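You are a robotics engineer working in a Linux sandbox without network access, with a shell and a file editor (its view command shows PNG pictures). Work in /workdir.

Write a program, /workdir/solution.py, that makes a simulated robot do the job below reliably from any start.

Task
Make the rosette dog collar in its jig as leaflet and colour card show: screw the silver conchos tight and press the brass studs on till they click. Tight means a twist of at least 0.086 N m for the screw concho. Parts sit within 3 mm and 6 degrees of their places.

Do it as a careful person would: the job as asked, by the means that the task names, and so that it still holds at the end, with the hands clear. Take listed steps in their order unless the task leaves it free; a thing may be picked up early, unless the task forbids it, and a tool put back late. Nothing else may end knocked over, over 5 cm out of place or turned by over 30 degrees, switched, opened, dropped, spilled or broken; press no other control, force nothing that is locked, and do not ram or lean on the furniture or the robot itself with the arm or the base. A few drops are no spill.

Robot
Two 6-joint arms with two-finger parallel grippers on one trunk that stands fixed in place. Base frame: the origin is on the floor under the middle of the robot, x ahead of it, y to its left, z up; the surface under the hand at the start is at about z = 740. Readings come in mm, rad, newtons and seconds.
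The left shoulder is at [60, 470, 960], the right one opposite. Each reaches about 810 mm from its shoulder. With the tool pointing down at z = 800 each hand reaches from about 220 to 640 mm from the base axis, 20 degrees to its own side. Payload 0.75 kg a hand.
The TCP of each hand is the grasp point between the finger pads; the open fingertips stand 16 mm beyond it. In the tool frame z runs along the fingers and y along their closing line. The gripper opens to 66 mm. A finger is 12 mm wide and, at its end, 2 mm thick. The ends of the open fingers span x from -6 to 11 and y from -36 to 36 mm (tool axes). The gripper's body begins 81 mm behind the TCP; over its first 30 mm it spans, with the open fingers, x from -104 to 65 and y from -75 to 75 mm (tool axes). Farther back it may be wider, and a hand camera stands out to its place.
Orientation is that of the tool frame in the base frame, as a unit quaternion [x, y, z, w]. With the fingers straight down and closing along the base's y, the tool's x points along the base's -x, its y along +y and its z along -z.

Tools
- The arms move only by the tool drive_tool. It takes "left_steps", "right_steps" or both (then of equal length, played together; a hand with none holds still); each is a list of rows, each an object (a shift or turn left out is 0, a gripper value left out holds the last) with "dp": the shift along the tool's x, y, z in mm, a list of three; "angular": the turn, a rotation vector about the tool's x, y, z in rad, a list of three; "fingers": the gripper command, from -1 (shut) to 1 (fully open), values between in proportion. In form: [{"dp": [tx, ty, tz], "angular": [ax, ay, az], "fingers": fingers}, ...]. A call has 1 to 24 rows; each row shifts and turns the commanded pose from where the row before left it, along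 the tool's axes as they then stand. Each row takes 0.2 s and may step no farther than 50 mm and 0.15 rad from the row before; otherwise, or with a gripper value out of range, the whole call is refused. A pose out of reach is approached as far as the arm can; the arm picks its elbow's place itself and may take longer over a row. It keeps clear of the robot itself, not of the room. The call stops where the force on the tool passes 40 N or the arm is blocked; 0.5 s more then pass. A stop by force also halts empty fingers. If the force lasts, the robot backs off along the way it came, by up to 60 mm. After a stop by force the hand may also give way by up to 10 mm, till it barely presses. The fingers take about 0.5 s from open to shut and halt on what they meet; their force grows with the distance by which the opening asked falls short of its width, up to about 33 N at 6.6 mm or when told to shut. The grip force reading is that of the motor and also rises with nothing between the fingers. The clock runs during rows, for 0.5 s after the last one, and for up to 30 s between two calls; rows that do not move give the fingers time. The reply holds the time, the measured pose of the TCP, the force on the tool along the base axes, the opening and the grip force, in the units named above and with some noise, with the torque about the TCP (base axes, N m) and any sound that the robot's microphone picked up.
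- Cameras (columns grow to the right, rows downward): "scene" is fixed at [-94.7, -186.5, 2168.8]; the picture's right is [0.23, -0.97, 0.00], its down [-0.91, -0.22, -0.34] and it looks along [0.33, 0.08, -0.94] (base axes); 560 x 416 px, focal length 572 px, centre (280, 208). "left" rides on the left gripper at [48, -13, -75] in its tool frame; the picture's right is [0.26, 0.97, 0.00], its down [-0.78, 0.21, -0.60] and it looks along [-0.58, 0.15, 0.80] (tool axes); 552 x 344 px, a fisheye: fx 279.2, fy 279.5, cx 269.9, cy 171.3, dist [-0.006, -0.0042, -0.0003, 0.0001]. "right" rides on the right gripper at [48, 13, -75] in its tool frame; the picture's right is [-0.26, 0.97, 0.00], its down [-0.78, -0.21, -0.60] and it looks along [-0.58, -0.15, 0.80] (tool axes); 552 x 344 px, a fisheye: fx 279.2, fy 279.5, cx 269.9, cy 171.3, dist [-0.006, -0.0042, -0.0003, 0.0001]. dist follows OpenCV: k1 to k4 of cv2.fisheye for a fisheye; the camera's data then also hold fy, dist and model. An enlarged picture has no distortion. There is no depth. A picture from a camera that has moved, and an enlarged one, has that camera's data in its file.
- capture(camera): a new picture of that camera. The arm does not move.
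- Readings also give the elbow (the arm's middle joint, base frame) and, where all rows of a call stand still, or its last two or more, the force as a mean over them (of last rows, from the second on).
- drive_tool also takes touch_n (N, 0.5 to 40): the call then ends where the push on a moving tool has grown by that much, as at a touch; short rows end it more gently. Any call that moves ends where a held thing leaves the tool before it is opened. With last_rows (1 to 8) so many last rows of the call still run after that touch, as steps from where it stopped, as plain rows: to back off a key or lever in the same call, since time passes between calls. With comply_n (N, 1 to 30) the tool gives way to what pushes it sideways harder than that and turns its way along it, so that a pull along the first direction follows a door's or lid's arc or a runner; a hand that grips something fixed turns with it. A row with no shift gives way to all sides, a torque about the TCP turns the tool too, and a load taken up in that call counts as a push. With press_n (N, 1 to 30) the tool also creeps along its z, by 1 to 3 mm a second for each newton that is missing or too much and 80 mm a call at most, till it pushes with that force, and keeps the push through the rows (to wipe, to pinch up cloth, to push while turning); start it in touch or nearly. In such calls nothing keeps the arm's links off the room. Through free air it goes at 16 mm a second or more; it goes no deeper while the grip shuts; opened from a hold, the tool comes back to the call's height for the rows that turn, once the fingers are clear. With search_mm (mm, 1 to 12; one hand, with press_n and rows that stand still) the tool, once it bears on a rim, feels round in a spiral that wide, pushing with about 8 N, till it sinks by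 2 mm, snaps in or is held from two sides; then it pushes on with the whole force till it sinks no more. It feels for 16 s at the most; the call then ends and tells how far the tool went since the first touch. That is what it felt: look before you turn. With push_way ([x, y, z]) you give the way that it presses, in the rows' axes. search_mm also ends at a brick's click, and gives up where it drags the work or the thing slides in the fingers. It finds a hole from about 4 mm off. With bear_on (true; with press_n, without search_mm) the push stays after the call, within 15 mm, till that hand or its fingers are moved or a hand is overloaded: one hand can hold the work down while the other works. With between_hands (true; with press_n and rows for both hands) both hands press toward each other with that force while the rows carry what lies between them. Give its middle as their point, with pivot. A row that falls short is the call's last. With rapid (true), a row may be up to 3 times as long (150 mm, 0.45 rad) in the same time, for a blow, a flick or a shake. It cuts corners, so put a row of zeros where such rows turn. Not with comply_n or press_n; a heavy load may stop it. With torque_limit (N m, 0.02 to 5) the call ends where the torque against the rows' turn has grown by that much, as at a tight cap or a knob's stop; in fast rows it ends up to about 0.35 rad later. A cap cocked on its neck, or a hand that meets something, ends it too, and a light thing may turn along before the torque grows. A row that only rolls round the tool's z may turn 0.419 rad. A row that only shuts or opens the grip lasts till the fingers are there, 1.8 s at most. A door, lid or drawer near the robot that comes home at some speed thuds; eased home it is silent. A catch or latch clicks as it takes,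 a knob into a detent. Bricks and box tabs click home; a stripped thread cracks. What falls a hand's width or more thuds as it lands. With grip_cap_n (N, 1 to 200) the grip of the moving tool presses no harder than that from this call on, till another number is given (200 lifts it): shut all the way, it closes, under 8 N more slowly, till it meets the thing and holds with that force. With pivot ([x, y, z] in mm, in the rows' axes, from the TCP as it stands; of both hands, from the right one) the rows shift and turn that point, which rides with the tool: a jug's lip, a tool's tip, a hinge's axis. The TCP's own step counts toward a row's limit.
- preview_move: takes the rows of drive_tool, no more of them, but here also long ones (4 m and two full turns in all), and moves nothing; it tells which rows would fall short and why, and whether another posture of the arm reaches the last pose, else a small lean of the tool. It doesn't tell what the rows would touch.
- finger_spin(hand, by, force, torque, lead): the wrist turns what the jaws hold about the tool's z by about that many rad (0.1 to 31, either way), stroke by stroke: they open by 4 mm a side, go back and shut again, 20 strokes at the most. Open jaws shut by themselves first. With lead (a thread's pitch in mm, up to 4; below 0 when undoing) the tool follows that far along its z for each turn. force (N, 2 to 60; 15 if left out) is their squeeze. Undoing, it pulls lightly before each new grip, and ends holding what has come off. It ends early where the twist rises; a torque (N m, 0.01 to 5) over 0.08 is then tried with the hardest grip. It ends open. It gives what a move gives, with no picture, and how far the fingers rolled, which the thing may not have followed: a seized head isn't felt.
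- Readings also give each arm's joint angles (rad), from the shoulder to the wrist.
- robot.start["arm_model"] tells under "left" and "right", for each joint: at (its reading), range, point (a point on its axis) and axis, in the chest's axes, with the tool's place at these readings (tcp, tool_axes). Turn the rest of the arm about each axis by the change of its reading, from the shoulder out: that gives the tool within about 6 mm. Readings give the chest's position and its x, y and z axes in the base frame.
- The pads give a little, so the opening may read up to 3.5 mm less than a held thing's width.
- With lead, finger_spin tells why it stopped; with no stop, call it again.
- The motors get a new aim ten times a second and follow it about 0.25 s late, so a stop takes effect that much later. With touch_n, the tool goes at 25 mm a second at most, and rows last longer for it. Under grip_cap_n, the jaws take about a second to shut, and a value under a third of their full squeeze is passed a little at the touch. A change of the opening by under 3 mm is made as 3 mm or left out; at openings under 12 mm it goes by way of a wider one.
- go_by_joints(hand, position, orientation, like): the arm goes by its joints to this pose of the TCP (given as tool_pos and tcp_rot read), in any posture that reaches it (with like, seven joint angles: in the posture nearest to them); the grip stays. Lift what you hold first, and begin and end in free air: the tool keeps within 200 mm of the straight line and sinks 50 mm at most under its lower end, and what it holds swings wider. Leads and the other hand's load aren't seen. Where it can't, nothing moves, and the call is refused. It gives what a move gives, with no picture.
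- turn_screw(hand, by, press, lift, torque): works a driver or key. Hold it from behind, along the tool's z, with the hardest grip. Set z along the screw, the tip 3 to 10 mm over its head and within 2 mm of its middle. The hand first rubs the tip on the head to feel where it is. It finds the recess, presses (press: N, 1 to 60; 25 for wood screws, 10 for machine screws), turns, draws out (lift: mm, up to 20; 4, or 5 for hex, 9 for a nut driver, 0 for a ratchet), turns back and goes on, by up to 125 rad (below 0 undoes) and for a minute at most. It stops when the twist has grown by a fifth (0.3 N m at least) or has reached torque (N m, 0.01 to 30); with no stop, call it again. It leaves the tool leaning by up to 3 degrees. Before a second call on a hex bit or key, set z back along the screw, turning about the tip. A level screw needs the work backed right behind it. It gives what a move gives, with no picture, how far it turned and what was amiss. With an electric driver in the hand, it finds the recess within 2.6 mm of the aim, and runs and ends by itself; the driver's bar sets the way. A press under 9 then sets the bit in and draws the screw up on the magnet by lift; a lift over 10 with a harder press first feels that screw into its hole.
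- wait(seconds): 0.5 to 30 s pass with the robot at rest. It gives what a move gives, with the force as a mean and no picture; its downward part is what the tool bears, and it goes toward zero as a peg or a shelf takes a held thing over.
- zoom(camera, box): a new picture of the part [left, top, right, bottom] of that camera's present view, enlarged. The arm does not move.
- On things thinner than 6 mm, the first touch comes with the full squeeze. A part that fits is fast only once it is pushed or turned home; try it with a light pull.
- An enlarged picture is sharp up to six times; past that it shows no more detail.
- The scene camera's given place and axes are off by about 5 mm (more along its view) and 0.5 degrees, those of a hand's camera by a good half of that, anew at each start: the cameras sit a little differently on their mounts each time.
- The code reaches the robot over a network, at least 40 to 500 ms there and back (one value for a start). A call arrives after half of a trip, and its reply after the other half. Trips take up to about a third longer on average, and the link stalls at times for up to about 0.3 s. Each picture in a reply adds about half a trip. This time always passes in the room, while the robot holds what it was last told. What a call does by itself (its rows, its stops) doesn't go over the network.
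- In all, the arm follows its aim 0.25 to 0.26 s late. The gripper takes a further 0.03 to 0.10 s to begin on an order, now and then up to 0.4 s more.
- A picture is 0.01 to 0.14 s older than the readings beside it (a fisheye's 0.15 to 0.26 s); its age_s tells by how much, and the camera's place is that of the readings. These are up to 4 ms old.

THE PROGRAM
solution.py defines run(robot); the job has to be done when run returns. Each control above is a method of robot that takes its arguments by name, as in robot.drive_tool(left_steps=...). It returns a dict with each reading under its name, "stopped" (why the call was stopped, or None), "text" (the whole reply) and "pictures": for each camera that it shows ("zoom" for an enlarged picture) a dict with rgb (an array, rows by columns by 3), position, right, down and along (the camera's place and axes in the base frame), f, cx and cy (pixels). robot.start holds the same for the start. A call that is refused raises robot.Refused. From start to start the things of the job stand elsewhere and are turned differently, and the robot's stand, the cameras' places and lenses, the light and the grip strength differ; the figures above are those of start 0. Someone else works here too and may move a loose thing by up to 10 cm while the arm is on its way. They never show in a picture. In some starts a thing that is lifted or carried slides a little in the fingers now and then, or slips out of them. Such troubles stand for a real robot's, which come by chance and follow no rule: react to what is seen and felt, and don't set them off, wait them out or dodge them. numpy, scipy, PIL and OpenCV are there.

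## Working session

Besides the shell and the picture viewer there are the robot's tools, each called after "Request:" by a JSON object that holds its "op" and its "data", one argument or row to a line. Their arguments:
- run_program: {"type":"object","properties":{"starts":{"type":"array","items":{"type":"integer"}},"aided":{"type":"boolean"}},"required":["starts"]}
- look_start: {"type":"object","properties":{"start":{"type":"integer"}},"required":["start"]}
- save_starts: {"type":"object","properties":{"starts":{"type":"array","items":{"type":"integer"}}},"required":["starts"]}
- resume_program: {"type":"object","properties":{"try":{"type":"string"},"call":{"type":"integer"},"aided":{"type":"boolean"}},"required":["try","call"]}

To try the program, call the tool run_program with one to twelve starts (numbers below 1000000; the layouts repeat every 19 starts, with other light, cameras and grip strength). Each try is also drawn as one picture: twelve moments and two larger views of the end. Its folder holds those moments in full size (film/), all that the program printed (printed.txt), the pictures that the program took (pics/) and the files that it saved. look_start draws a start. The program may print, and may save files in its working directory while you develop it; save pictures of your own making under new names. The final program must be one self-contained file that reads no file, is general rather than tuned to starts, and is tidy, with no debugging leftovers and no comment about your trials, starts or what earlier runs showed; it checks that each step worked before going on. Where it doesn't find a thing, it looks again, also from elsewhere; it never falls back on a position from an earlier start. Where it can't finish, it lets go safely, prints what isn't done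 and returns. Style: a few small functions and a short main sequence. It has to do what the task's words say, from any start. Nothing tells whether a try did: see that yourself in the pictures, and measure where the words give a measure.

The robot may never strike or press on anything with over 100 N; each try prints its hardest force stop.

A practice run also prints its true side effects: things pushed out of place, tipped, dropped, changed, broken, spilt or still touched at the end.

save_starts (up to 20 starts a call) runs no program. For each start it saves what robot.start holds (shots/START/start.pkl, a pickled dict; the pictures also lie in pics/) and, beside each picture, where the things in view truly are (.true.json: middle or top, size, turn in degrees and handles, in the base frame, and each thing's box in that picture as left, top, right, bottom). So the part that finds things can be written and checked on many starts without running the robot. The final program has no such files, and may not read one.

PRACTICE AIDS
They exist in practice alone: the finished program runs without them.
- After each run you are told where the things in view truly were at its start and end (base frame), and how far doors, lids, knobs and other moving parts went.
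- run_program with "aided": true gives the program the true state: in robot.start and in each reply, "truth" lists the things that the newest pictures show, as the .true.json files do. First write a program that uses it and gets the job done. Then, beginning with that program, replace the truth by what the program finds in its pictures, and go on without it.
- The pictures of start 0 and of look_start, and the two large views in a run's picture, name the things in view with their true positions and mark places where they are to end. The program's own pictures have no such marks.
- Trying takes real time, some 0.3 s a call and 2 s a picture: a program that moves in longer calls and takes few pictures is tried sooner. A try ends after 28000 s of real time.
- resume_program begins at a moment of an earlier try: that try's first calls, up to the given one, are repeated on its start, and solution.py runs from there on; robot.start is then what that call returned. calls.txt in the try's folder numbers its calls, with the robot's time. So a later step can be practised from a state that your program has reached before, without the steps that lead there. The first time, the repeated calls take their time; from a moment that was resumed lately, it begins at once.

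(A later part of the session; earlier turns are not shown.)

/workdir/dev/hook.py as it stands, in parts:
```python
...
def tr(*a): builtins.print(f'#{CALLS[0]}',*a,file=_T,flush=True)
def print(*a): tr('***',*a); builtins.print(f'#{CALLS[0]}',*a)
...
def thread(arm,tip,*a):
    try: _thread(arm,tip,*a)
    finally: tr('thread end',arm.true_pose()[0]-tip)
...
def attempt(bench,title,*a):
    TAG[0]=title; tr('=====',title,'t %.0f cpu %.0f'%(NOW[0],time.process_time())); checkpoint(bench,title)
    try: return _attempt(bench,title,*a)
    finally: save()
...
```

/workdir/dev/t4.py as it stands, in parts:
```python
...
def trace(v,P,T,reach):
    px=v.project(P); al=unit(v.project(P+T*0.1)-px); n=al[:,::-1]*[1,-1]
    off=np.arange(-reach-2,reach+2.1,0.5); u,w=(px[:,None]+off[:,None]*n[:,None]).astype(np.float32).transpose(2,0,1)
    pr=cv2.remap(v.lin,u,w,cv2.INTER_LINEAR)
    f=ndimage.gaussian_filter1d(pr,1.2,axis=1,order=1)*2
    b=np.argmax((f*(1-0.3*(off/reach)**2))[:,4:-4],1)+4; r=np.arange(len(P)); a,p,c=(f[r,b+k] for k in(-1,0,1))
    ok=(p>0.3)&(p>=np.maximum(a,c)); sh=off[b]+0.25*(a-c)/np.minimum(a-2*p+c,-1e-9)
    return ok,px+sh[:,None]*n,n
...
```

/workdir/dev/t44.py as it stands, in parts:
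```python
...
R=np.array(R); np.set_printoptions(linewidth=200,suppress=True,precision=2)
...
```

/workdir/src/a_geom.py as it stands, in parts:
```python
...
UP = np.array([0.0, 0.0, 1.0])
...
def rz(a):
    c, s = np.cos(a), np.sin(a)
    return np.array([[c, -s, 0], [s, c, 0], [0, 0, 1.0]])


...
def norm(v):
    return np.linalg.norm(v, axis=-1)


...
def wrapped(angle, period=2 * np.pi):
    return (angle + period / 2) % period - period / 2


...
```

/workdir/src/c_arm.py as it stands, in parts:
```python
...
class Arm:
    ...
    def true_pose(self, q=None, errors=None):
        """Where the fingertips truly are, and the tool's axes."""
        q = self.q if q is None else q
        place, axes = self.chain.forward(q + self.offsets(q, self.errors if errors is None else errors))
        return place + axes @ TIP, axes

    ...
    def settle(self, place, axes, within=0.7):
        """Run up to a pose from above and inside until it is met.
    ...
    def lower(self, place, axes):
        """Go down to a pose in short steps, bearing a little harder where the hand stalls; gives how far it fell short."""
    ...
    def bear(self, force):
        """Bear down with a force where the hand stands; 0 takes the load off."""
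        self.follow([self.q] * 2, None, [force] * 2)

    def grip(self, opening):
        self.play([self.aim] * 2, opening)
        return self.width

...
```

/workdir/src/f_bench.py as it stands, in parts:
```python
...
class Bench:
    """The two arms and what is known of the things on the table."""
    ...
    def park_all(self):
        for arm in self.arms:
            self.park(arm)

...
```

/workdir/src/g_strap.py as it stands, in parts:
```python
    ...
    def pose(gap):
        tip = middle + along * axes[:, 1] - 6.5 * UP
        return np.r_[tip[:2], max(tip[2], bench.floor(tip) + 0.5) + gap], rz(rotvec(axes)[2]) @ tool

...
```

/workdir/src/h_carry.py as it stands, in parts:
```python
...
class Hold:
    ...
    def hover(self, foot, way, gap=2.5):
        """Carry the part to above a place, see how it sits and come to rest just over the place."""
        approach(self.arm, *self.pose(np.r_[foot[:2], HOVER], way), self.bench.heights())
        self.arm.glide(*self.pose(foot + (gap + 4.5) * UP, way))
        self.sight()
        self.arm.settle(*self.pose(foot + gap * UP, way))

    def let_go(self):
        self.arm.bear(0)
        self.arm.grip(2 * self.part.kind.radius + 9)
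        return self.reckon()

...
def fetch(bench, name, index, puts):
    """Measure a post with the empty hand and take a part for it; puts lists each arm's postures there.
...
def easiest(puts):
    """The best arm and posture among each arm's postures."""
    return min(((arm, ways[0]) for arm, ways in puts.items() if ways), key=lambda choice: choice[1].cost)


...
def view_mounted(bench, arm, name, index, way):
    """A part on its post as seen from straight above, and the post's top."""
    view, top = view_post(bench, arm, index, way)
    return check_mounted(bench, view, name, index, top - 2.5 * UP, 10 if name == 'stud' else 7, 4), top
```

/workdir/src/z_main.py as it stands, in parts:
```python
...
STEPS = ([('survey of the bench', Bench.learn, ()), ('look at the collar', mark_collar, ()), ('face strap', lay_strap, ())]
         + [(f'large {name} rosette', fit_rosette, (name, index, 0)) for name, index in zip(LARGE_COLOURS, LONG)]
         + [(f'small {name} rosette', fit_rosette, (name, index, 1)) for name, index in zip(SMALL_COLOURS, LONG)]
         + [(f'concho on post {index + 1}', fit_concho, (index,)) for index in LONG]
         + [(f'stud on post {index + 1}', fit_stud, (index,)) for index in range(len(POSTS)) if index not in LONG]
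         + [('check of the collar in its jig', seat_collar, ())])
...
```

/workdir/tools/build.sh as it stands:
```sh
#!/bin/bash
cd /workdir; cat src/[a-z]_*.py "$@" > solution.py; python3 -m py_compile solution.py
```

```bash
cd /workdir; cat > dev/e33.py <<'E'

rng=np.random.default_rng()
def set_stud(bench,index,puts):
    hold,top,way=fetch(bench,'stud',index,puts)
    with hold:
        hold.hover(top,way); thread(hold.arm,*hold.pose(top,way),6,2,0.8)
    bench.mounted['stud',index]=hold.part
    hold.let_go()
def push_dome(bench,index,puts):
    arm,way=easiest(puts)
    stud=view_mounted(bench,arm,'stud',index,way)[0]
    off=rng.uniform(-1.0,1.8); apex=stud.place+(12-1.6)*UP; R=rz(way.heading)
    spot=apex+R@[off,0,0]; arm.grip(5); rec=[]
    now=lambda:(R.T@(arm.true_pose()[0]-apex)).round(1).tolist()
    arm.settle(spot+3.5*UP,way.axes); rec.append(('S',now()))
    arm.lower(spot,way.axes); rec.append(('L',now()))
    for f in (3,6,9,12,15,18,21,24):
        if arm.clicked or norm(np.array(now())[:2]-[0.6,0])>3.6: break
        arm.bear(f); rec.append((f,now()))
    arm.bear(0)
    radial=np.arctan2(*(apex-arm.chain.shoulder)[1::-1])
    tr('DOME',repr(dict(side=arm.side[0],h=round(np.degrees(way.heading)),rel=round(np.degrees(wrapped(way.heading-radial))),lean=round(np.degrees(way.lean)),q2=round(float(arm.q[2]),2),index=index,off=round(off,1),ok=arm.clicked,w=arm.width,rec=rec)))
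def main(robot):
    B=Bench(robot); left=[s for s in STEPS if s[0].startswith(('survey','face','stud'))]
    while left and attempt(B,*left[0]): left.pop(0)
    B.park_all()
E
tools/build.sh dev/hook.py dev/e33.py
```

```text
(no output)
```

Request:
{"op": "run_program", "data": {
  "starts": [90,94,97,71,64,92,88,95]
}}

```text
start 90: the program ran to its end; ended at 1129 s after 631 calls; force stops 1, the hardest at 40 N; side effects: none; picture: runs/054_start90/film.png
truly, at the start (base frame, mm): face strap middle [443.0, -25.0, 756.0], turned -93.0 degrees; large leather rosette middle [420.0, 322.0, 760.0], turned -92.0 degrees; large leather rosette middle [418.0, 264.0, 760.0], turned -92.0 degrees; large leather rosette middle [422.0, 380.0, 760.0], turned -92.0 degrees; small leather rosette middle [358.0, 266.0, 760.0], turned -92.0 degrees; small leather rosette middle [362.0, 381.0, 760.0], turned -92.0 degrees; small leather rosette middle [360.0, 323.0, 760.0], turned -92.0 degrees; screw concho middle [466.0, -264.0, 745.0], turned 61.0 degrees; screw concho middle [409.0, -254.0, 745.0], turned 143.0 degrees; screw concho middle [368.0, -334.0, 745.0], turned 165.0 degrees; brass stud middle [346.0, -83.0, 746.0], turned -111.0 degrees; brass stud middle [381.0, -66.0, 746.0], turned -140.0 degrees; brass stud middle [440.0, 191.0, 746.0], turned 177.0 degrees; brass stud middle [370.0, -17.0, 746.0], turned -160.0 degrees; brass stud middle [492.0, 34.0, 746.0], turned -85.0 degrees; brass stud middle [346.0, 113.0, 746.0], turned -36.0 degrees
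truly, at the end (base frame, mm): face strap middle [537.0, 21.0, 758.0], turned -90.0 degrees; large leather rosette middle [420.0, 322.0, 760.0], turned -92.0 degrees; large leather rosette middle [418.0, 264.0, 760.0], turned -92.0 degrees; large leather rosette middle [422.0, 380.0, 760.0], turned -92.0 degrees; small leather rosette middle [358.0, 266.0, 760.0], turned -92.0 degrees; small leather rosette middle [362.0, 381.0, 760.0], turned -92.0 degrees; small leather rosette middle [360.0, 323.0, 760.0], turned -92.0 degrees; screw concho middle [466.0, -264.0, 745.0], turned 61.0 degrees; screw concho middle [409.0, -254.0, 745.0], turned 143.0 degrees; screw concho middle [368.0, -334.0, 745.0], turned 165.0 degrees; brass stud middle [537.0, -132.0, 766.0], turned 174.0 degrees; brass stud middle [537.0, -105.0, 766.0], turned -168.0 degrees; brass stud middle [537.0, 172.0, 766.0], turned -165.0 degrees; brass stud middle [537.0, 145.0, 766.0], turned -145.0 degrees; brass stud middle [537.0, 62.0, 766.0], turned -86.0 degrees; brass stud middle [537.0, -23.0, 766.0], turned -75.0 degrees
#146 stud on post 2: the stud part has moved
#151 stud on post 2: the stud part is not where it was
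#300 stud on post 6: stopped in row 3 (right hand): the force on the tool passed its limit at 40 N (the readings are from after the stop); the commanded pose is now the measured one
#316 stud on post 6: the stud on post 6 does not click
#333 stud on post 6: the stud on post 6 does not click
#352 stud on post 6: the stud on post 6 does not click
#365 stud on post 6: the stud on post 6 does not click
#383 stud on post 6: the stud on post 6 does not click
#398 stud on post 6: the stud on post 6 does not click
#458 stud on post 8: the stud on post 8 does not click
#479 stud on post 8: the stud on post 8 does not click
#494 stud on post 8: the stud on post 8 does not click
#512 stud on post 8: the stud on post 8 does not click
#575 stud on post 9: the stud on post 9 does not click
#594 stud on post 9: the stud on post 9 does not click
#609 stud on post 9: the stud on post 9 does not click
#631 t 1128 cpu 97

start 94: the program ran to its end; ended at 917 s after 422 calls; force stops 0; side effects: none; picture: runs/054_start94/film.png
truly, at the start (base frame, mm): face strap middle [404.0, 11.0, 756.0], turned -90.0 degrees; large leather rosette middle [364.0, 305.0, 760.0], turned -86.0 degrees; large leather rosette middle [369.0, 247.0, 760.0], turned -86.0 degrees; large leather rosette middle [360.0, 362.0, 760.0], turned -86.0 degrees; small leather rosette middle [309.0, 242.0, 760.0], turned -86.0 degrees; small leather rosette middle [300.0, 358.0, 760.0], turned -86.0 degrees; small leather rosette middle [305.0, 300.0, 760.0], turned -86.0 degrees; screw concho middle [381.0, -236.0, 745.0], turned -52.0 degrees; screw concho middle [336.0, -245.0, 745.0], turned -141.0 degrees; screw concho middle [493.0, -286.0, 745.0], turned -99.0 degrees; brass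 stud middle [288.0, 89.0, 746.0], turned -147.0 degrees; brass stud middle [346.0, -177.0, 746.0], turned -144.0 degrees; brass stud middle [360.0, 24.0, 746.0], turned -78.0 degrees; brass stud middle [306.0, -57.0, 746.0], turned -13.0 degrees; brass stud middle [320.0, 115.0, 746.0], turned -179.0 degrees; brass stud middle [296.0, -101.0, 746.0], turned 22.0 degrees
truly, at the end (base frame, mm): face strap middle [486.0, 20.0, 758.0], turned -90.0 degrees; large leather rosette middle [364.0, 305.0, 760.0], turned -86.0 degrees; large leather rosette middle [369.0, 247.0, 760.0], turned -86.0 degrees; large leather rosette middle [360.0, 362.0, 760.0], turned -86.0 degrees; small leather rosette middle [309.0, 242.0, 760.0], turned -86.0 degrees; small leather rosette middle [300.0, 358.0, 760.0], turned -86.0 degrees; small leather rosette middle [305.0, 300.0, 760.0], turned -86.0 degrees; screw concho middle [381.0, -236.0, 745.0], turned -52.0 degrees; screw concho middle [336.0, -245.0, 745.0], turned -141.0 degrees; screw concho middle [493.0, -286.0, 745.0], turned -99.0 degrees; brass stud middle [487.0, 145.0, 766.0], turned -112.0 degrees; brass stud middle [487.0, -132.0, 766.0], turned -173.0 degrees; brass stud middle [487.0, -22.0, 766.0], turned -90.0 degrees; brass stud middle [487.0, 63.0, 766.0], turned 6.0 degrees; brass stud middle [487.0, 172.0, 766.0], turned -148.0 degrees; brass stud middle [487.0, -105.0, 766.0], turned -21.0 degrees
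#296 stud on post 6: the stud on post 6 does not click
#422 t 917 cpu 77

start 97: the program ran to its end; ended at 1030 s after 494 calls; force stops 0; side effects: none; picture: runs/054_start97/film.png
truly, at the start (base frame, mm): face strap middle [507.0, 35.0, 756.0], turned -87.0 degrees; large leather rosette middle [489.0, 305.0, 760.0], turned -92.0 degrees; large leather rosette middle [488.0, 247.0, 760.0], turned -92.0 degrees; large leather rosette middle [491.0, 363.0, 760.0], turned -92.0 degrees; small leather rosette middle [428.0, 249.0, 760.0], turned -92.0 degrees; small leather rosette middle [431.0, 365.0, 760.0], turned -92.0 degrees; small leather rosette middle [429.0, 307.0, 760.0], turned -92.0 degrees; screw concho middle [412.0, -36.0, 745.0], turned -126.0 degrees; screw concho middle [428.0, -282.0, 745.0], turned 111.0 degrees; screw concho middle [596.0, -427.0, 745.0], turned 110.0 degrees; brass stud middle [430.0, 45.0, 746.0], turned 66.0 degrees; brass stud middle [610.0, 303.0, 746.0], turned -113.0 degrees; brass stud middle [451.0, 177.0, 746.0], turned 142.0 degrees; brass stud middle [529.0, -201.0, 746.0], turned 125.0 degrees; brass stud middle [606.0, -277.0, 746.0], turned 8.0 degrees; brass stud middle [494.0, -177.0, 746.0], turned 156.0 degrees
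truly, at the end (base frame, mm): face strap middle [586.0, 20.0, 758.0], turned -90.0 degrees; large leather rosette middle [489.0, 305.0, 760.0], turned -92.0 degrees; large leather rosette middle [488.0, 247.0, 760.0], turned -92.0 degrees; large leather rosette middle [491.0, 363.0, 760.0], turned -92.0 degrees; small leather rosette middle [428.0, 249.0, 760.0], turned -92.0 degrees; small leather rosette middle [431.0, 365.0, 760.0], turned -92.0 degrees; small leather rosette middle [429.0, 307.0, 760.0], turned -92.0 degrees; screw concho middle [412.0, -36.0, 745.0], turned -126.0 degrees; screw concho middle [428.0, -282.0, 745.0], turned 111.0 degrees; screw concho middle [596.0, -427.0, 745.0], turned 110.0 degrees; brass stud middle [587.0, 172.0, 766.0], turned 78.0 degrees; brass stud middle [587.0, 145.0, 766.0], turned -131.0 degrees; brass stud middle [587.0, 62.0, 766.0], turned 90.0 degrees; brass stud middle [587.0, -105.0, 766.0], turned 103.0 degrees; brass stud middle [587.0, -132.0, 766.0], turned 10.0 degrees; brass stud middle [587.0, -23.0, 766.0], turned 119.0 degrees
#132 stud on post 1: the stud on post 1 does not click
#145 stud on post 1: the stud on post 1 does not click
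#210 stud on post 2: the stud on post 2 does not click
#230 stud on post 2: the stud on post 2 does not click
#245 stud on post 2: the stud on post 2 does not click
#261 stud on post 2: the stud on post 2 does not click
#275 stud on post 2: the stud on post 2 does not click
#424 stud on post 8: the stud on post 8 does not click
#494 t 1030 cpu 82

start 71: the program ran to its end; ended at 799 s after 432 calls; force stops 0; side effects: none; picture: runs/054_start71/film.png
truly, at the start (base frame, mm): face strap middle [443.0, -26.0, 756.0], turned -93.0 degrees; large leather rosette middle [420.0, 322.0, 760.0], turned -92.0 degrees; large leather rosette middle [418.0, 264.0, 760.0], turned -92.0 degrees; large leather rosette middle [422.0, 379.0, 760.0], turned -92.0 degrees; small leather rosette middle [358.0, 265.0, 760.0], turned -92.0 degrees; small leather rosette middle [362.0, 381.0, 760.0], turned -92.0 degrees; small leather rosette middle [360.0, 323.0, 760.0], turned -92.0 degrees; screw concho middle [466.0, -264.0, 745.0], turned 61.0 degrees; screw concho middle [409.0, -254.0, 745.0], turned 143.0 degrees; screw concho middle [368.0, -334.0, 745.0], turned 165.0 degrees; brass stud middle [346.0, -83.0, 746.0], turned -111.0 degrees; brass stud middle [381.0, -66.0, 746.0], turned -140.0 degrees; brass stud middle [440.0, 191.0, 746.0], turned 177.0 degrees; brass stud middle [370.0, -17.0, 746.0], turned -160.0 degrees; brass stud middle [492.0, 34.0, 746.0], turned -85.0 degrees; brass stud middle [347.0, 113.0, 746.0], turned -36.0 degrees
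truly, at the end (base frame, mm): face strap middle [537.0, 21.0, 758.0], turned -90.0 degrees; large leather rosette middle [420.0, 322.0, 760.0], turned -92.0 degrees; large leather rosette middle [418.0, 264.0, 760.0], turned -92.0 degrees; large leather rosette middle [422.0, 379.0, 760.0], turned -92.0 degrees; small leather rosette middle [358.0, 265.0, 760.0], turned -92.0 degrees; small leather rosette middle [362.0, 381.0, 760.0], turned -92.0 degrees; small leather rosette middle [360.0, 323.0, 760.0], turned -92.0 degrees; screw concho middle [466.0, -264.0, 745.0], turned 61.0 degrees; screw concho middle [409.0, -254.0, 745.0], turned 143.0 degrees; screw concho middle [368.0, -334.0, 745.0], turned 165.0 degrees; brass stud middle [537.0, -105.0, 766.0], turned -147.0 degrees; brass stud middle [537.0, -22.0, 766.0], turned 170.0 degrees; brass stud middle [537.0, 172.0, 766.0], turned -155.0 degrees; brass stud middle [537.0, 145.0, 766.0], turned -138.0 degrees; brass stud middle [537.0, 63.0, 766.0], turned -82.0 degrees; brass stud middle [537.0, -132.0, 766.0], turned -49.0 degrees
truly, parts that move: door lever turns from 0 (shut) to 40 (open) degrees: -0 at the start, -0 to -0 on the way, -0 at the end
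#135 stud on post 1: the stud on post 1 does not click
#243 stud on post 4: the stud on post 4 does not click
#258 stud on post 4: the stud on post 4 does not click
#366 stud on post 8: the stud on post 8 does not click
#432 t 799 cpu 78

start 64: the program ran to its end; ended at 850 s after 459 calls; force stops 0; side effects: none; picture: runs/054_start64/film.png
truly, at the start (base frame, mm): face strap middle [414.0, -47.0, 756.0], turned -86.0 degrees; large leather rosette middle [425.0, 280.0, 760.0], turned -85.0 degrees; large leather rosette middle [430.0, 223.0, 760.0], turned -85.0 degrees; large leather rosette middle [419.0, 338.0, 760.0], turned -85.0 degrees; small leather rosette middle [370.0, 217.0, 760.0], turned -85.0 degrees; small leather rosette middle [359.0, 332.0, 760.0], turned -85.0 degrees; small leather rosette middle [365.0, 275.0, 760.0], turned -85.0 degrees; screw concho middle [444.0, -322.0, 745.0], turned -50.0 degrees; screw concho middle [438.0, -248.0, 745.0], turned -106.0 degrees; screw concho middle [397.0, -359.0, 745.0], turned 135.0 degrees; brass stud middle [336.0, 70.0, 746.0], turned 152.0 degrees; brass stud middle [351.0, -72.0, 746.0], turned -61.0 degrees; brass stud middle [564.0, 294.0, 746.0], turned -83.0 degrees; brass stud middle [396.0, -252.0, 746.0], turned -108.0 degrees; brass stud middle [390.0, -296.0, 746.0], turned -103.0 degrees; brass stud middle [470.0, 62.0, 746.0], turned -65.0 degrees
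truly, at the end (base frame, mm): face strap middle [537.0, -30.0, 758.0], turned -90.0 degrees; large leather rosette middle [425.0, 280.0, 760.0], turned -85.0 degrees; large leather rosette middle [430.0, 223.0, 760.0], turned -85.0 degrees; large leather rosette middle [419.0, 338.0, 760.0], turned -85.0 degrees; small leather rosette middle [370.0, 217.0, 760.0], turned -85.0 degrees; small leather rosette middle [359.0, 332.0, 760.0], turned -85.0 degrees; small leather rosette middle [365.0, 275.0, 760.0], turned -85.0 degrees; screw concho middle [444.0, -322.0, 745.0], turned -50.0 degrees; screw concho middle [438.0, -248.0, 745.0], turned -106.0 degrees; screw concho middle [397.0, -359.0, 745.0], turned 135.0 degrees; brass stud middle [537.0, 12.0, 766.0], turned -137.0 degrees; brass stud middle [537.0, 95.0, 766.0], turned -38.0 degrees; brass stud middle [537.0, -182.0, 766.0], turned -159.0 degrees; brass stud middle [537.0, -73.0, 766.0], turned -156.0 degrees; brass stud middle [537.0, -155.0, 766.0], turned -124.0 degrees; brass stud middle [537.0, 122.0, 766.0], turned -52.0 degrees
truly, parts that move: door lever turns from 0 (shut) to 40 (open) degrees: -0 at the start, -0 to -0 on the way, -0 at the end
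#182 stud on post 2: the stud on post 2 does not click
#240 stud on post 4: the stud on post 4 does not click
#344 stud on post 8: the stud on post 8 does not click
#438 stud on post 9: the stud on post 9 does not click
#459 t 850 cpu 83

start 92: the program ran to its end; ended at 700 s after 369 calls; force stops 0; side effects: none; picture: runs/054_start92/film.png
truly, at the start (base frame, mm): face strap middle [405.0, 26.0, 756.0], turned -94.0 degrees; large leather rosette middle [396.0, 356.0, 760.0], turned -90.0 degrees; large leather rosette middle [396.0, 298.0, 760.0], turned -90.0 degrees; large leather rosette middle [397.0, 414.0, 760.0], turned -90.0 degrees; small leather rosette middle [336.0, 298.0, 760.0], turned -90.0 degrees; small leather rosette middle [337.0, 414.0, 760.0], turned -90.0 degrees; small leather rosette middle [336.0, 356.0, 760.0], turned -90.0 degrees; screw concho middle [459.0, -328.0, 745.0], turned -21.0 degrees; screw concho middle [454.0, -276.0, 745.0], turned 6.0 degrees; screw concho middle [325.0, 34.0, 745.0], turned 124.0 degrees; brass stud middle [295.0, 196.0, 746.0], turned -29.0 degrees; brass stud middle [340.0, 172.0, 746.0], turned 98.0 degrees; brass stud middle [429.0, -208.0, 746.0], turned 67.0 degrees; brass stud middle [355.0, -212.0, 746.0], turned 70.0 degrees; brass stud middle [341.0, -132.0, 746.0], turned -5.0 degrees; brass stud middle [302.0, -128.0, 746.0], turned 137.0 degrees
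truly, at the end (base frame, mm): face strap middle [487.0, 21.0, 758.0], turned -90.0 degrees; large leather rosette middle [396.0, 356.0, 760.0], turned -90.0 degrees; large leather rosette middle [396.0, 298.0, 760.0], turned -90.0 degrees; large leather rosette middle [397.0, 414.0, 760.0], turned -90.0 degrees; small leather rosette middle [336.0, 298.0, 760.0], turned -90.0 degrees; small leather rosette middle [337.0, 414.0, 760.0], turned -90.0 degrees; small leather rosette middle [336.0, 356.0, 760.0], turned -90.0 degrees; screw concho middle [459.0, -328.0, 745.0], turned -21.0 degrees; screw concho middle [454.0, -276.0, 745.0], turned 6.0 degrees; screw concho middle [325.0, 34.0, 745.0], turned 124.0 degrees; brass stud middle [487.0, 145.0, 766.0], turned -53.0 degrees; brass stud middle [487.0, 172.0, 766.0], turned 92.0 degrees; brass stud middle [487.0, -105.0, 766.0], turned 92.0 degrees; brass stud middle [487.0, -132.0, 766.0], turned 44.0 degrees; brass stud middle [487.0, -22.0, 766.0], turned -43.0 degrees; brass stud middle [487.0, 63.0, 766.0], turned 153.0 degrees
#369 t 700 cpu 75

start 88: the program ran to its end; ended at 1856 s after 715 calls; force stops 0; side effects: none; picture: runs/054_start88/film.png
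truly, at the start (base frame, mm): face strap middle [488.0, 78.0, 756.0], turned -102.0 degrees; large leather rosette middle [504.0, 348.0, 760.0], turned -89.0 degrees; large leather rosette middle [506.0, 290.0, 760.0], turned -89.0 degrees; large leather rosette middle [503.0, 406.0, 760.0], turned -89.0 degrees; small leather rosette middle [446.0, 289.0, 760.0], turned -89.0 degrees; small leather rosette middle [443.0, 405.0, 760.0], turned -89.0 degrees; small leather rosette middle [444.0, 347.0, 760.0], turned -89.0 degrees; screw concho middle [415.0, 51.0, 745.0], turned -8.0 degrees; screw concho middle [393.0, -223.0, 745.0], turned -141.0 degrees; screw concho middle [490.0, -123.0, 745.0], turned -128.0 degrees; brass stud middle [376.0, 329.0, 746.0], turned 41.0 degrees; brass stud middle [407.0, 211.0, 746.0], turned 66.0 degrees; brass stud middle [398.0, -139.0, 746.0], turned 38.0 degrees; brass stud middle [468.0, -195.0, 746.0], turned -171.0 degrees; brass stud middle [623.0, -310.0, 746.0], turned 82.0 degrees; brass stud middle [507.0, -181.0, 746.0], turned 159.0 degrees
truly, at the end (base frame, mm): face strap middle [587.0, 70.0, 758.0], turned -90.0 degrees; large leather rosette middle [504.0, 348.0, 760.0], turned -89.0 degrees; large leather rosette middle [506.0, 290.0, 760.0], turned -89.0 degrees; large leather rosette middle [503.0, 406.0, 760.0], turned -89.0 degrees; small leather rosette middle [446.0, 289.0, 760.0], turned -89.0 degrees; small leather rosette middle [443.0, 405.0, 760.0], turned -89.0 degrees; small leather rosette middle [444.0, 347.0, 760.0], turned -89.0 degrees; screw concho middle [415.0, 51.0, 745.0], turned -8.0 degrees; screw concho middle [393.0, -223.0, 745.0], turned -141.0 degrees; screw concho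 middle [490.0, -123.0, 745.0], turned -128.0 degrees; brass stud middle [587.0, 222.0, 766.0], turned 74.0 degrees; brass stud middle [587.0, 195.0, 766.0], turned 37.0 degrees; brass stud middle [587.0, 113.0, 766.0], turned 55.0 degrees; brass stud middle [587.0, 28.0, 766.0], turned -126.0 degrees; brass stud middle [587.0, -55.0, 766.0], turned 90.0 degrees; brass stud middle [587.0, -82.0, 766.0], turned 125.0 degrees
truly, parts that move: door lever turns from 0 (shut) to 40 (open) degrees: -0 at the start, -0 to -0 on the way, -0 at the end
#67 face strap: the strap is not where it was
#100 face strap: stopped in row 4 (left hand): the held thing left the tool; the commanded pose is now the measured one
#169 face strap: the part does not find its post
#224 face strap: the strap does not lie flat on its posts
#244 face strap: the collar does not show in the jig
#297 face strap: the strap is not to be seen
#312 face strap: the collar does not show in the jig
#594 stud on post 8: the stud part is not where it was
#637 stud on post 8: the stud on post 8 does not click
#649 stud on post 8: the stud on post 8 does not click
#715 t 1856 cpu 118

start 95: the program ran to its end; ended at 1011 s after 472 calls; force stops 0; side effects: none; picture: runs/054_start95/film.png
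truly, at the start (base frame, mm): face strap middle [429.0, -84.0, 756.0], turned -83.0 degrees; large leather rosette middle [447.0, 282.0, 760.0], turned -101.0 degrees; large leather rosette middle [436.0, 225.0, 760.0], turned -101.0 degrees; large leather rosette middle [458.0, 339.0, 760.0], turned -101.0 degrees; small leather rosette middle [377.0, 237.0, 760.0], turned -101.0 degrees; small leather rosette middle [399.0, 350.0, 760.0], turned -101.0 degrees; small leather rosette middle [388.0, 293.0, 760.0], turned -101.0 degrees; screw concho middle [481.0, -343.0, 745.0], turned 40.0 degrees; screw concho middle [416.0, -291.0, 745.0], turned 136.0 degrees; screw concho middle [365.0, -263.0, 745.0], turned -39.0 degrees; brass stud middle [386.0, 126.0, 746.0], turned -35.0 degrees; brass stud middle [319.0, 48.0, 746.0], turned 32.0 degrees; brass stud middle [347.0, -219.0, 746.0], turned -170.0 degrees; brass stud middle [494.0, -410.0, 746.0], turned -100.0 degrees; brass stud middle [372.0, -59.0, 746.0], turned -155.0 degrees; brass stud middle [355.0, -416.0, 746.0], turned 139.0 degrees
truly, at the end (base frame, mm): face strap middle [537.0, -29.0, 758.0], turned -90.0 degrees; large leather rosette middle [447.0, 282.0, 760.0], turned -101.0 degrees; large leather rosette middle [436.0, 225.0, 760.0], turned -101.0 degrees; large leather rosette middle [458.0, 339.0, 760.0], turned -101.0 degrees; small leather rosette middle [377.0, 237.0, 760.0], turned -101.0 degrees; small leather rosette middle [399.0, 350.0, 760.0], turned -101.0 degrees; small leather rosette middle [388.0, 293.0, 760.0], turned -101.0 degrees; screw concho middle [481.0, -343.0, 745.0], turned 40.0 degrees; screw concho middle [416.0, -291.0, 745.0], turned 136.0 degrees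; screw concho middle [365.0, -263.0, 745.0], turned -39.0 degrees; brass stud middle [537.0, 122.0, 766.0], turned 10.0 degrees; brass stud middle [537.0, 13.0, 766.0], turned 107.0 degrees; brass stud middle [537.0, -155.0, 766.0], turned 156.0 degrees; brass stud middle [537.0, -182.0, 766.0], turned -56.0 degrees; brass stud middle [537.0, 95.0, 766.0], turned -132.0 degrees; brass stud middle [537.0, -72.0, 766.0], turned 116.0 degrees
#203 stud on post 2: the stud on post 2 does not click
#269 stud on post 4: the stud on post 4 does not click
#448 stud on post 9: the stud on post 9 does not click
#472 t 1011 cpu 78
```

```bash
cd /workdir; tools/build.sh dev/hook.py; cat > dev/t61.py <<'E'
import glob,sys,numpy as np
R=[]
for f in sorted(glob.glob(f'/workdir/runs/{sys.argv[1]}_*/trace.txt')):
    for l in open(f):
        if ' DOME ' in l: d=eval(l.split(' DOME ')[1]); d['run']=f.split('start')[1][:2]; R.append(d)
print(len(R),sum(d['ok'] for d in R))
for d in sorted(R,key=lambda d:d['rec'][1][1][0]):
    r=d['rec']; f=lambda p:'%.1f,%.1f,%.1f'%tuple(p)
    print('OK' if d['ok'] else '--',d['run'],d['side'],d['rel'],'L',f(r[1][1]),*['%s:%s'%(k,f(p)) for k,p in (r[2:] if not d['ok'] else r[2:3]+r[3:][-1:])][-3:])
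E
python3 dev/t61.py 054
```

```text
83 48
-- 97 l 44 L -1.6,-0.4,0.5 3:-1.9,0.5,-0.2 6:-2.4,0.8,-0.7 9:-3.6,1.1,-1.8
OK 94 l 75 L -1.0,0.0,-0.1 3:-0.8,0.6,-1.0 21:-2.0,1.3,-3.8
OK 92 r -61 L -0.9,0.2,0.3 3:-0.8,0.1,-0.0 15:-1.4,0.4,-2.2
-- 90 r -46 L -0.8,-0.3,0.2 18:-2.4,-0.9,-1.9 21:-2.5,-0.9,-2.1 24:-2.7,-1.0,-2.3
OK 88 r 22 L -0.7,0.1,-0.1 3:-0.9,0.2,-0.5 12:-6.6,0.1,-4.8
-- 64 l -46 L -0.6,-0.3,-0.3 3:-0.7,-0.5,-0.7 6:-2.0,-0.5,-1.3 9:-6.9,-0.7,-4.9
OK 71 l 56 L -0.6,0.4,0.4 3:-0.7,0.4,-0.2 15:-1.5,1.1,-2.4
-- 71 l 29 L -0.6,-0.4,0.7 3:-1.8,0.5,-0.4 6:-2.4,0.9,-1.1 9:-6.2,0.8,-4.0
-- 97 l 34 L -0.6,0.2,0.1 3:-0.7,0.5,-0.4 6:-1.2,1.1,-0.9 9:-2.8,1.4,-2.0
-- 90 r 26 L -0.5,0.1,0.7 9:-2.3,0.3,-0.8 12:-2.6,0.3,-1.4 15:-3.8,0.5,-2.0
OK 90 r 52 L -0.5,-0.3,0.5 3:-0.4,-0.2,0.0 12:-0.3,-0.1,-1.4
OK 90 l -58 L -0.4,0.3,0.5 3:-0.3,0.2,0.3 18:-2.0,0.9,-1.9
-- 90 r 26 L -0.4,0.7,0.5 3:-1.3,0.5,-0.3 6:-3.0,0.6,-0.9
-- 97 r 22 L -0.4,0.1,0.6 3:-0.4,0.1,0.6 6:-1.9,0.9,-0.3 9:-2.9,1.0,-0.8
-- 90 r -46 L -0.3,0.1,0.3 6:-1.1,-0.5,-1.1 9:-1.9,-0.8,-1.6 12:-4.7,-0.4,-3.5
OK 92 r 61 L -0.3,0.2,0.5 3:-0.1,0.4,0.1 24:-3.1,-0.2,-3.0
OK 95 r -58 L -0.3,0.3,0.6 3:-0.2,0.2,0.2 18:-0.9,0.3,-2.3
OK 88 r 27 L -0.2,0.1,-0.0 3:-0.8,-0.1,-0.4 12:-1.5,0.3,-2.0
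-- 90 r 26 L -0.2,-0.1,0.2 9:-1.6,0.6,-0.9 12:-2.0,0.3,-1.4 15:-4.4,0.4,-2.8
-- 95 l -39 L -0.2,-0.5,0.5 15:-2.1,-1.4,-1.0 18:-2.3,-1.5,-0.9 21:-3.3,-1.8,-1.1
-- 97 l 34 L -0.2,-0.0,0.6 6:-1.2,0.4,-0.4 9:-2.9,0.8,-1.4 12:-3.3,1.0,-1.7
OK 90 l -53 L -0.1,1.0,0.7 3:-0.1,1.0,0.3 18:-1.8,0.0,-1.2
OK 88 l 13 L -0.0,-0.2,1.4 3:-0.0,1.1,1.0 12:-1.3,2.5,-0.0
-- 90 r 26 L -0.0,0.4,0.6 12:-1.7,0.7,-1.3 15:-2.6,0.5,-1.6 18:-5.1,0.2,-2.7
-- 90 r -46 L 0.0,0.8,0.5 9:-1.8,-0.4,-1.0 12:-2.3,-0.5,-1.4 15:-6.6,-0.1,-4.7
-- 90 r 26 L 0.1,-0.5,-0.1 12:-1.8,-0.1,-1.7 15:-2.3,-0.2,-1.9 18:-3.1,-0.0,-2.3
-- 95 l 20 L 0.1,-0.3,0.4 12:-1.7,0.7,-0.9 15:-2.6,1.0,-1.4 18:-5.0,1.2,-2.6
-- 95 r 62 L 0.1,-1.0,0.5 3:-0.9,0.8,-5.2 6:-1.3,1.2,-6.8 9:-4.7,2.6,-9.6
OK 97 l 19 L 0.1,-0.2,0.3 3:-0.0,0.1,-0.3 18:-7.0,0.8,-5.5
OK 97 r 11 L 0.1,0.0,0.5 3:-0.1,0.2,0.3 9:-1.1,0.8,-0.9
-- 90 r 47 L 0.2,0.2,0.6 3:1.9,4.1,0.1
-- 94 r -38 L 0.2,-0.5,0.4 6:-1.0,-1.9,-1.4 9:-1.5,-2.0,-2.0 12:-3.9,-2.2,-2.8
OK 97 r 22 L 0.2,-0.3,1.2 3:0.3,-0.3,1.2 18:-4.0,1.1,-1.2
OK 64 r 56 L 0.3,-0.3,1.3 3:0.7,-0.0,1.0 9:0.7,0.3,-0.7
OK 95 r 62 L 0.3,-0.3,0.4 3:-0.2,0.3,-0.2 15:-0.8,1.1,-2.2
OK 64 r 62 L 0.4,-0.5,1.1 3:0.4,-0.5,1.3 12:0.7,-0.0,-0.6
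OK 88 l 43 L 0.4,0.4,0.6 3:0.3,0.5,0.5 9:-0.0,1.7,-0.4
-- 88 r 22 L 0.4,0.5,0.6 9:-0.7,0.1,-1.3 12:-2.0,0.5,-1.8 15:-3.6,0.4,-2.7
-- 97 l 44 L 0.4,-0.1,0.5 18:-1.7,2.1,-1.4 21:-1.8,2.4,-1.7 24:-1.9,2.6,-1.8
OK 71 l -53 L 0.6,-0.2,0.8 3:0.8,-0.2,0.4 9:0.3,0.1,-0.6
-- 64 l -25 L 0.7,0.2,0.7 6:-1.4,0.1,-1.1 9:-2.0,-0.0,-1.7 12:-6.0,0.4,-4.4
OK 90 r 26 L 0.7,-0.4,0.7 3:0.6,-0.3,0.4 9:-0.4,0.1,-1.1
OK 97 l 44 L 0.7,0.1,0.7 3:0.7,0.4,0.2 12:0.1,1.3,-1.5
OK 64 r -34 L 0.8,-0.2,0.3 3:1.0,-0.4,0.1 12:-0.1,-0.8,-1.0
-- 90 r 52 L 0.8,-0.3,0.3 3:1.9,0.3,-0.2 6:2.2,1.3,-0.3 9:5.6,5.7,-3.5
OK 71 r 26 L 0.9,0.1,0.1 3:0.3,0.3,-0.5 12:-0.8,0.6,-1.9
OK 92 r -37 L 0.9,-0.3,0.5 3:0.8,-0.6,-0.4 9:0.2,-1.7,-1.9
OK 95 l -39 L 0.9,0.4,0.2 3:1.1,0.2,0.0 9:0.3,-0.3,-0.7
-- 97 l 34 L 0.9,-0.3,0.2 12:-0.8,1.6,-1.2 15:-1.4,2.0,-1.8 18:-2.4,2.1,-2.1
OK 71 r 47 L 1.0,-0.2,0.4 3:0.9,0.4,-0.2 12:0.6,0.9,-1.7
OK 92 l 70 L 1.1,-0.3,0.7 3:0.8,-0.3,0.3 12:1.1,-0.2,-1.1
OK 94 r -38 L 1.1,0.2,0.0 3:0.7,-0.2,-0.4 24:-11.6,-1.3,-9.6
-- 97 l 34 L 1.1,-0.1,0.8 9:-0.4,1.3,-1.1 12:-1.1,1.3,-1.7 15:-3.5,1.1,-2.3
OK 64 l -51 L 1.2,0.4,0.4 3:1.1,0.2,-0.2 12:1.2,-0.2,-1.7
OK 88 l 47 L 1.2,0.1,0.9 3:1.2,0.3,0.6 9:1.3,1.0,-0.4
-- 90 r 52 L 1.2,-0.3,0.7 6:1.9,0.8,-0.1 9:2.7,1.5,-0.3 12:6.5,7.6,-4.3
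OK 95 r -37 L 1.2,0.1,0.7 3:0.7,0.0,0.6 12:-0.6,-0.7,-1.3
OK 97 r -27 L 1.2,-0.3,0.4 3:1.1,-0.3,0.4 12:0.4,-1.3,-0.5
OK 64 l -46 L 1.3,0.2,-0.5 3:1.4,0.2,-0.8 9:1.1,-0.4,-1.8
OK 71 r 52 L 1.3,-0.5,0.0 3:1.5,-0.1,-0.5 9:1.3,0.2,-1.7
OK 92 l 71 L 1.3,-0.5,0.5 3:1.7,-0.1,-0.3 12:1.6,0.0,-1.7
OK 94 r -60 L 1.4,0.8,0.5 3:1.5,0.7,0.5 12:0.9,0.4,-1.1
-- 97 l 34 L 1.4,0.0,0.7 18:-1.4,1.2,-1.7 21:-2.0,1.3,-2.0 24:-4.1,1.4,-3.3
OK 92 l 50 L 1.5,0.0,0.2 3:1.5,0.5,-0.3 12:1.4,1.5,-2.1
OK 94 r -59 L 1.5,0.0,0.3 3:1.7,-0.2,-0.1 12:1.4,-0.3,-1.9
OK 97 l 34 L 1.5,0.5,0.8 3:0.9,0.8,-0.2 12:-0.9,1.2,-1.6
OK 90 r -46 L 1.6,-0.3,0.5 3:1.3,-0.8,0.0 12:0.3,-1.1,-1.3
OK 94 l 71 L 1.7,0.2,-0.3 3:1.7,0.2,-0.8 12:1.5,0.3,-2.7
OK 94 l 54 L 1.8,-0.3,0.5 3:1.6,-0.3,0.0 12:1.1,0.6,-2.2
OK 95 l 46 L 1.8,-0.2,0.6 3:2.1,-0.1,0.4 12:1.7,0.6,-0.9
-- 90 r 52 L 1.9,-0.0,0.8 3:3.4,1.8,-0.5 6:5.9,6.8,-3.5
OK 64 l -25 L 2.0,0.5,0.3 3:1.7,0.1,-0.3 6:0.8,-0.4,-1.4
-- 71 l 56 L 2.0,-0.2,0.6 3:3.0,1.0,-0.1 6:5.7,3.4,-2.0
-- 88 r 22 L 2.0,-0.0,0.7 3:2.5,1.0,-0.9 6:3.7,4.8,-2.2
OK 90 l 29 L 2.0,-0.2,0.5 3:2.0,0.3,0.0 9:1.1,1.4,-1.4
OK 71 l 29 L 2.1,0.1,0.7 3:2.1,0.5,0.2 9:1.4,1.2,-0.8
-- 71 r 47 L 2.3,0.5,0.5 3:4.4,6.0,-1.1
-- 90 r 26 L 2.4,-0.0,0.1 3:2.5,1.5,-0.6 6:3.4,3.8,-0.9
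-- 71 l 28 L 2.5,-0.2,-0.0 3:2.3,0.1,-0.5 6:3.2,1.1,-0.6 9:4.4,5.1,-1.0
-- 64 r 56 L 2.7,0.2,0.7 3:3.4,0.4,0.5 6:4.7,1.7,-1.6
OK 88 l 22 L 2.7,0.1,0.7 3:2.2,0.7,0.3 12:1.0,2.3,-0.2
OK 95 l 20 L 2.7,0.7,0.2 3:2.9,1.4,0.1 12:2.8,2.3,-0.9
-- 64 r 61 L 2.9,0.2,0.8 3:3.9,0.8,0.3 6:4.9,2.0,-2.6
```

```bash
cd /workdir; n=$(grep -n '!! stopped' runs/054_start90/trace.txt | head -1 | cut -d: -f1); sed -n "$((n-8)),$((n+1))p" runs/054_start90/trace.txt | cut -c1-120; echo; sed -n '/===== face/,/===== stud/p' runs/054_start88/trace.txt | grep -v settle | cut -c1-125 | head -75
```

```text
#292 lower by 3.6 in 2 [0.84 1.16 0.7 ]
#293 bear 3 [538.95 -21.98 771.06] [-10.1, -7.2, 7.5]
#294 bear 6 [538.12 -22.38 770.93] [-7.2, -5.6, 9.9]
#295 bear 9 [537.83 -23.01 770.25] [-6.0, -4.1, 12.8]
#296 bear 12 [537.61 -23.33 770.  ] [15.0, 11.8, 14.5]
#297 bear 15 [537.45 -23.38 769.89] [4.8, 5.7, 17.5]
#298 bear 18 [537.38 -23.41 769.88] [13.5, 9.8, 19.9]
#299 bear 21 [537.14 -23.67 769.71] [10.7, 10.1, 22.0]
#300 !! stopped in row 3 (right hand): the force on the tool passed its limit at 40 N (the readings are from after the s
#300 *** stud on post 6: stopped in row 3 (right hand): the force on the tool passed its limit at 40 N (the readings are

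#58 ===== face strap t 203 cpu 34
#63 long jig [591.97  59.55 754.04] d [ 7.62 -5.92 -1.96] [1.12 0.   0.  ] c 0.54
#67 long strap [489.05  72.11 748.33] d [-1.21 -2.71  4.33] [ 0.28 -0.06 -0.09] c 0.55
#67 *** face strap: the strap is not where it was
#87 long jig [591.82  60.94 754.98] d [ 7.46 -4.53 -1.02] [-0.32  0.    0.17] c 0.55
#91 long strap [489.44  74.63 753.87] d [ 3.04  1.03 -4.13] [ 0.37 -0.08  0.79] c 0.89
#93 long strap [490.32  74.09 754.07] d [ 0.87 -0.54  0.2 ] [ 0.17 -0.03 -0.03] c 0.90
#96 lower by 2.3 in 1 [ 0.26 -0.09 -2.61]
#98 !! stopped in row 4 (left hand): the held thing left the tool; the commanded pose is now the measured one []
#100 *** face strap: stopped in row 4 (left hand): the held thing left the tool; the commanded pose is now the measured one
#120 long jig [591.66  58.8  753.95] d [ 7.31 -6.66 -2.05] [ 0.54 -0.    0.07] c 0.54
#124 long strap [489.13  76.22 753.9 ] d [ 2.53  1.25 -4.1 ] [ 0.35 -0.08  1.36] c 0.89
#126 long strap [489.68  76.23 753.96] d [0.55 0.01 0.06] [ 0.16 -0.04 -0.04] c 0.89
#129 lower by 2.0 in 1 [ 0.22 -0.08  0.26]
#132 long strap [488.7   75.98 789.89] d [-0.25 -0.12  0.36] [-1.05  0.23  0.16] c 0.79
#134 long strap [595.16  57.49 789.89] d [-1.73  0.75 -2.59] [ 0.92  0.   -0.01] c 0.76
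#136 long strap [590.7   60.01 778.31] d [ 1.9  -0.5   2.68] [-0.18 -0.    0.06] c 0.72
#147 lower by 7.3 in 5 [ 0.52 -0.5   3.01]
#148 RUB 1.2 [ 0.11  0.02 -2.51]
#151 lower by 3.1 in 3 [ 0.65 -0.36  2.57]
#151 thread end [ 0.65 -0.36 -3.03]
#155 lower by 11.6 in 4 [ 1.36 -0.68 12.15]
#156 RUB 1.2 [ 0.88 -1.07  6.61]
#160 lower by 12.2 in 4 [ 0.75 -0.94 12.04]
#161 RUB 2.2 [-0.17 -0.75  6.24]
#164 lower by 11.8 in 3 [ 0.87 -0.44 11.95]
#164 thread end [ 0.87 -0.44  6.35]
#169 *** face strap: the part does not find its post
#189 long jig [591.82  59.08 753.89] d [ 7.47 -6.39 -2.11] [ 1.49  0.   -0.11] c 0.54
#193 long strap [488.12  76.32 754.04] d [ 3.77  0.62 -3.96] [ 0.22 -0.05  0.52] c 0.88
#195 long strap [489.06  75.89 754.31] d [ 0.93 -0.43  0.27] [ 0.1  -0.02  0.02] c 0.89
#201 lower by 3.5 in 2 [ 0.36 -0.17 -0.03]
#204 long strap [489.65  76.05 789.23] d [0.09 0.26 0.45] [-0.98  0.21 -0.07] c 0.78
#206 long strap [593.86  56.36 789.32] d [-1.51  0.02 -3.17] [ 1.09 -0.   -0.03] c 0.70
#208 long strap [591.68  60.23 777.36] d [ 1.75 -0.31  2.51] [-0.18  0.    0.03] c 0.73
#216 lower by 7.1 in 5 [1.09 0.63 1.7 ]
#216 thread end [ 1.09  0.63 -3.9 ]
#221 lower by 10.7 in 5 [ 2.05  1.81 -0.57]
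#221 thread end [ 2.05  1.81 -6.17]
#224 long strap [591.95  61.16 755.03] d [ 0.12  2.08 -2.86] [-1.31  0.    0.12] c 0.78
#224 *** face strap: the strap does not lie flat on its posts
#244 long jig [591.19  72.6  754.13] d [ 6.84  7.13 -1.87] [0.19 0.   0.23] c 0.49
#244 *** face strap: the collar does not show in the jig
#297 *** face strap: the strap is not to be seen
#312 long jig [591.3   72.4  753.89] d [ 6.94  6.93 -2.11] [0.28 0.   0.16] c 0.48
#312 *** face strap: the collar does not show in the jig
#330 long jig [590.88  61.59 752.97] d [ 6.53 -3.88 -3.03] [0.08 0.   0.26] c 0.58
#333 long strap [589.21  63.21 754.62] d [ 6.6  -4.56 -3.38] [0.31 0.   0.21] c 0.76
#335 long strap [590.78  62.8  755.25] d [ 1.56 -0.41  0.63] [-0.   -0.   -0.02] c 0.83
#341 lower by 1.8 in 1 [-0.31 -0.98 -1.12]
#344 long strap [592.03  62.56 784.65] d [0.99 0.82 0.6 ] [-0.24  0.    0.1 ] c 0.71
#346 long strap [591.29  61.6  784.73] d [-0.01 -0.35 -0.  ] [-0.   -0.   -0.03] c 0.73
#348 long strap [590.27  62.3  777.27] d [0.24 0.14 0.13] [-0.  0.  0.] c 0.74
#354 lower by 8.2 in 5 [ 0.11  0.3  -1.52]
#354 thread end [ 0.11  0.3  -7.12]
#357 lower by 7.5 in 3 [ 1.13 -0.68 -1.77]
#357 thread end [ 1.13 -0.68 -7.37]
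#360 long strap [590.85  61.24 755.77] d [-0.03 -0.35 -1.21] [ 0.  -0.  -0.1] c 0.84
#360 ===== stud on post 1 t 1095 cpu 80
```

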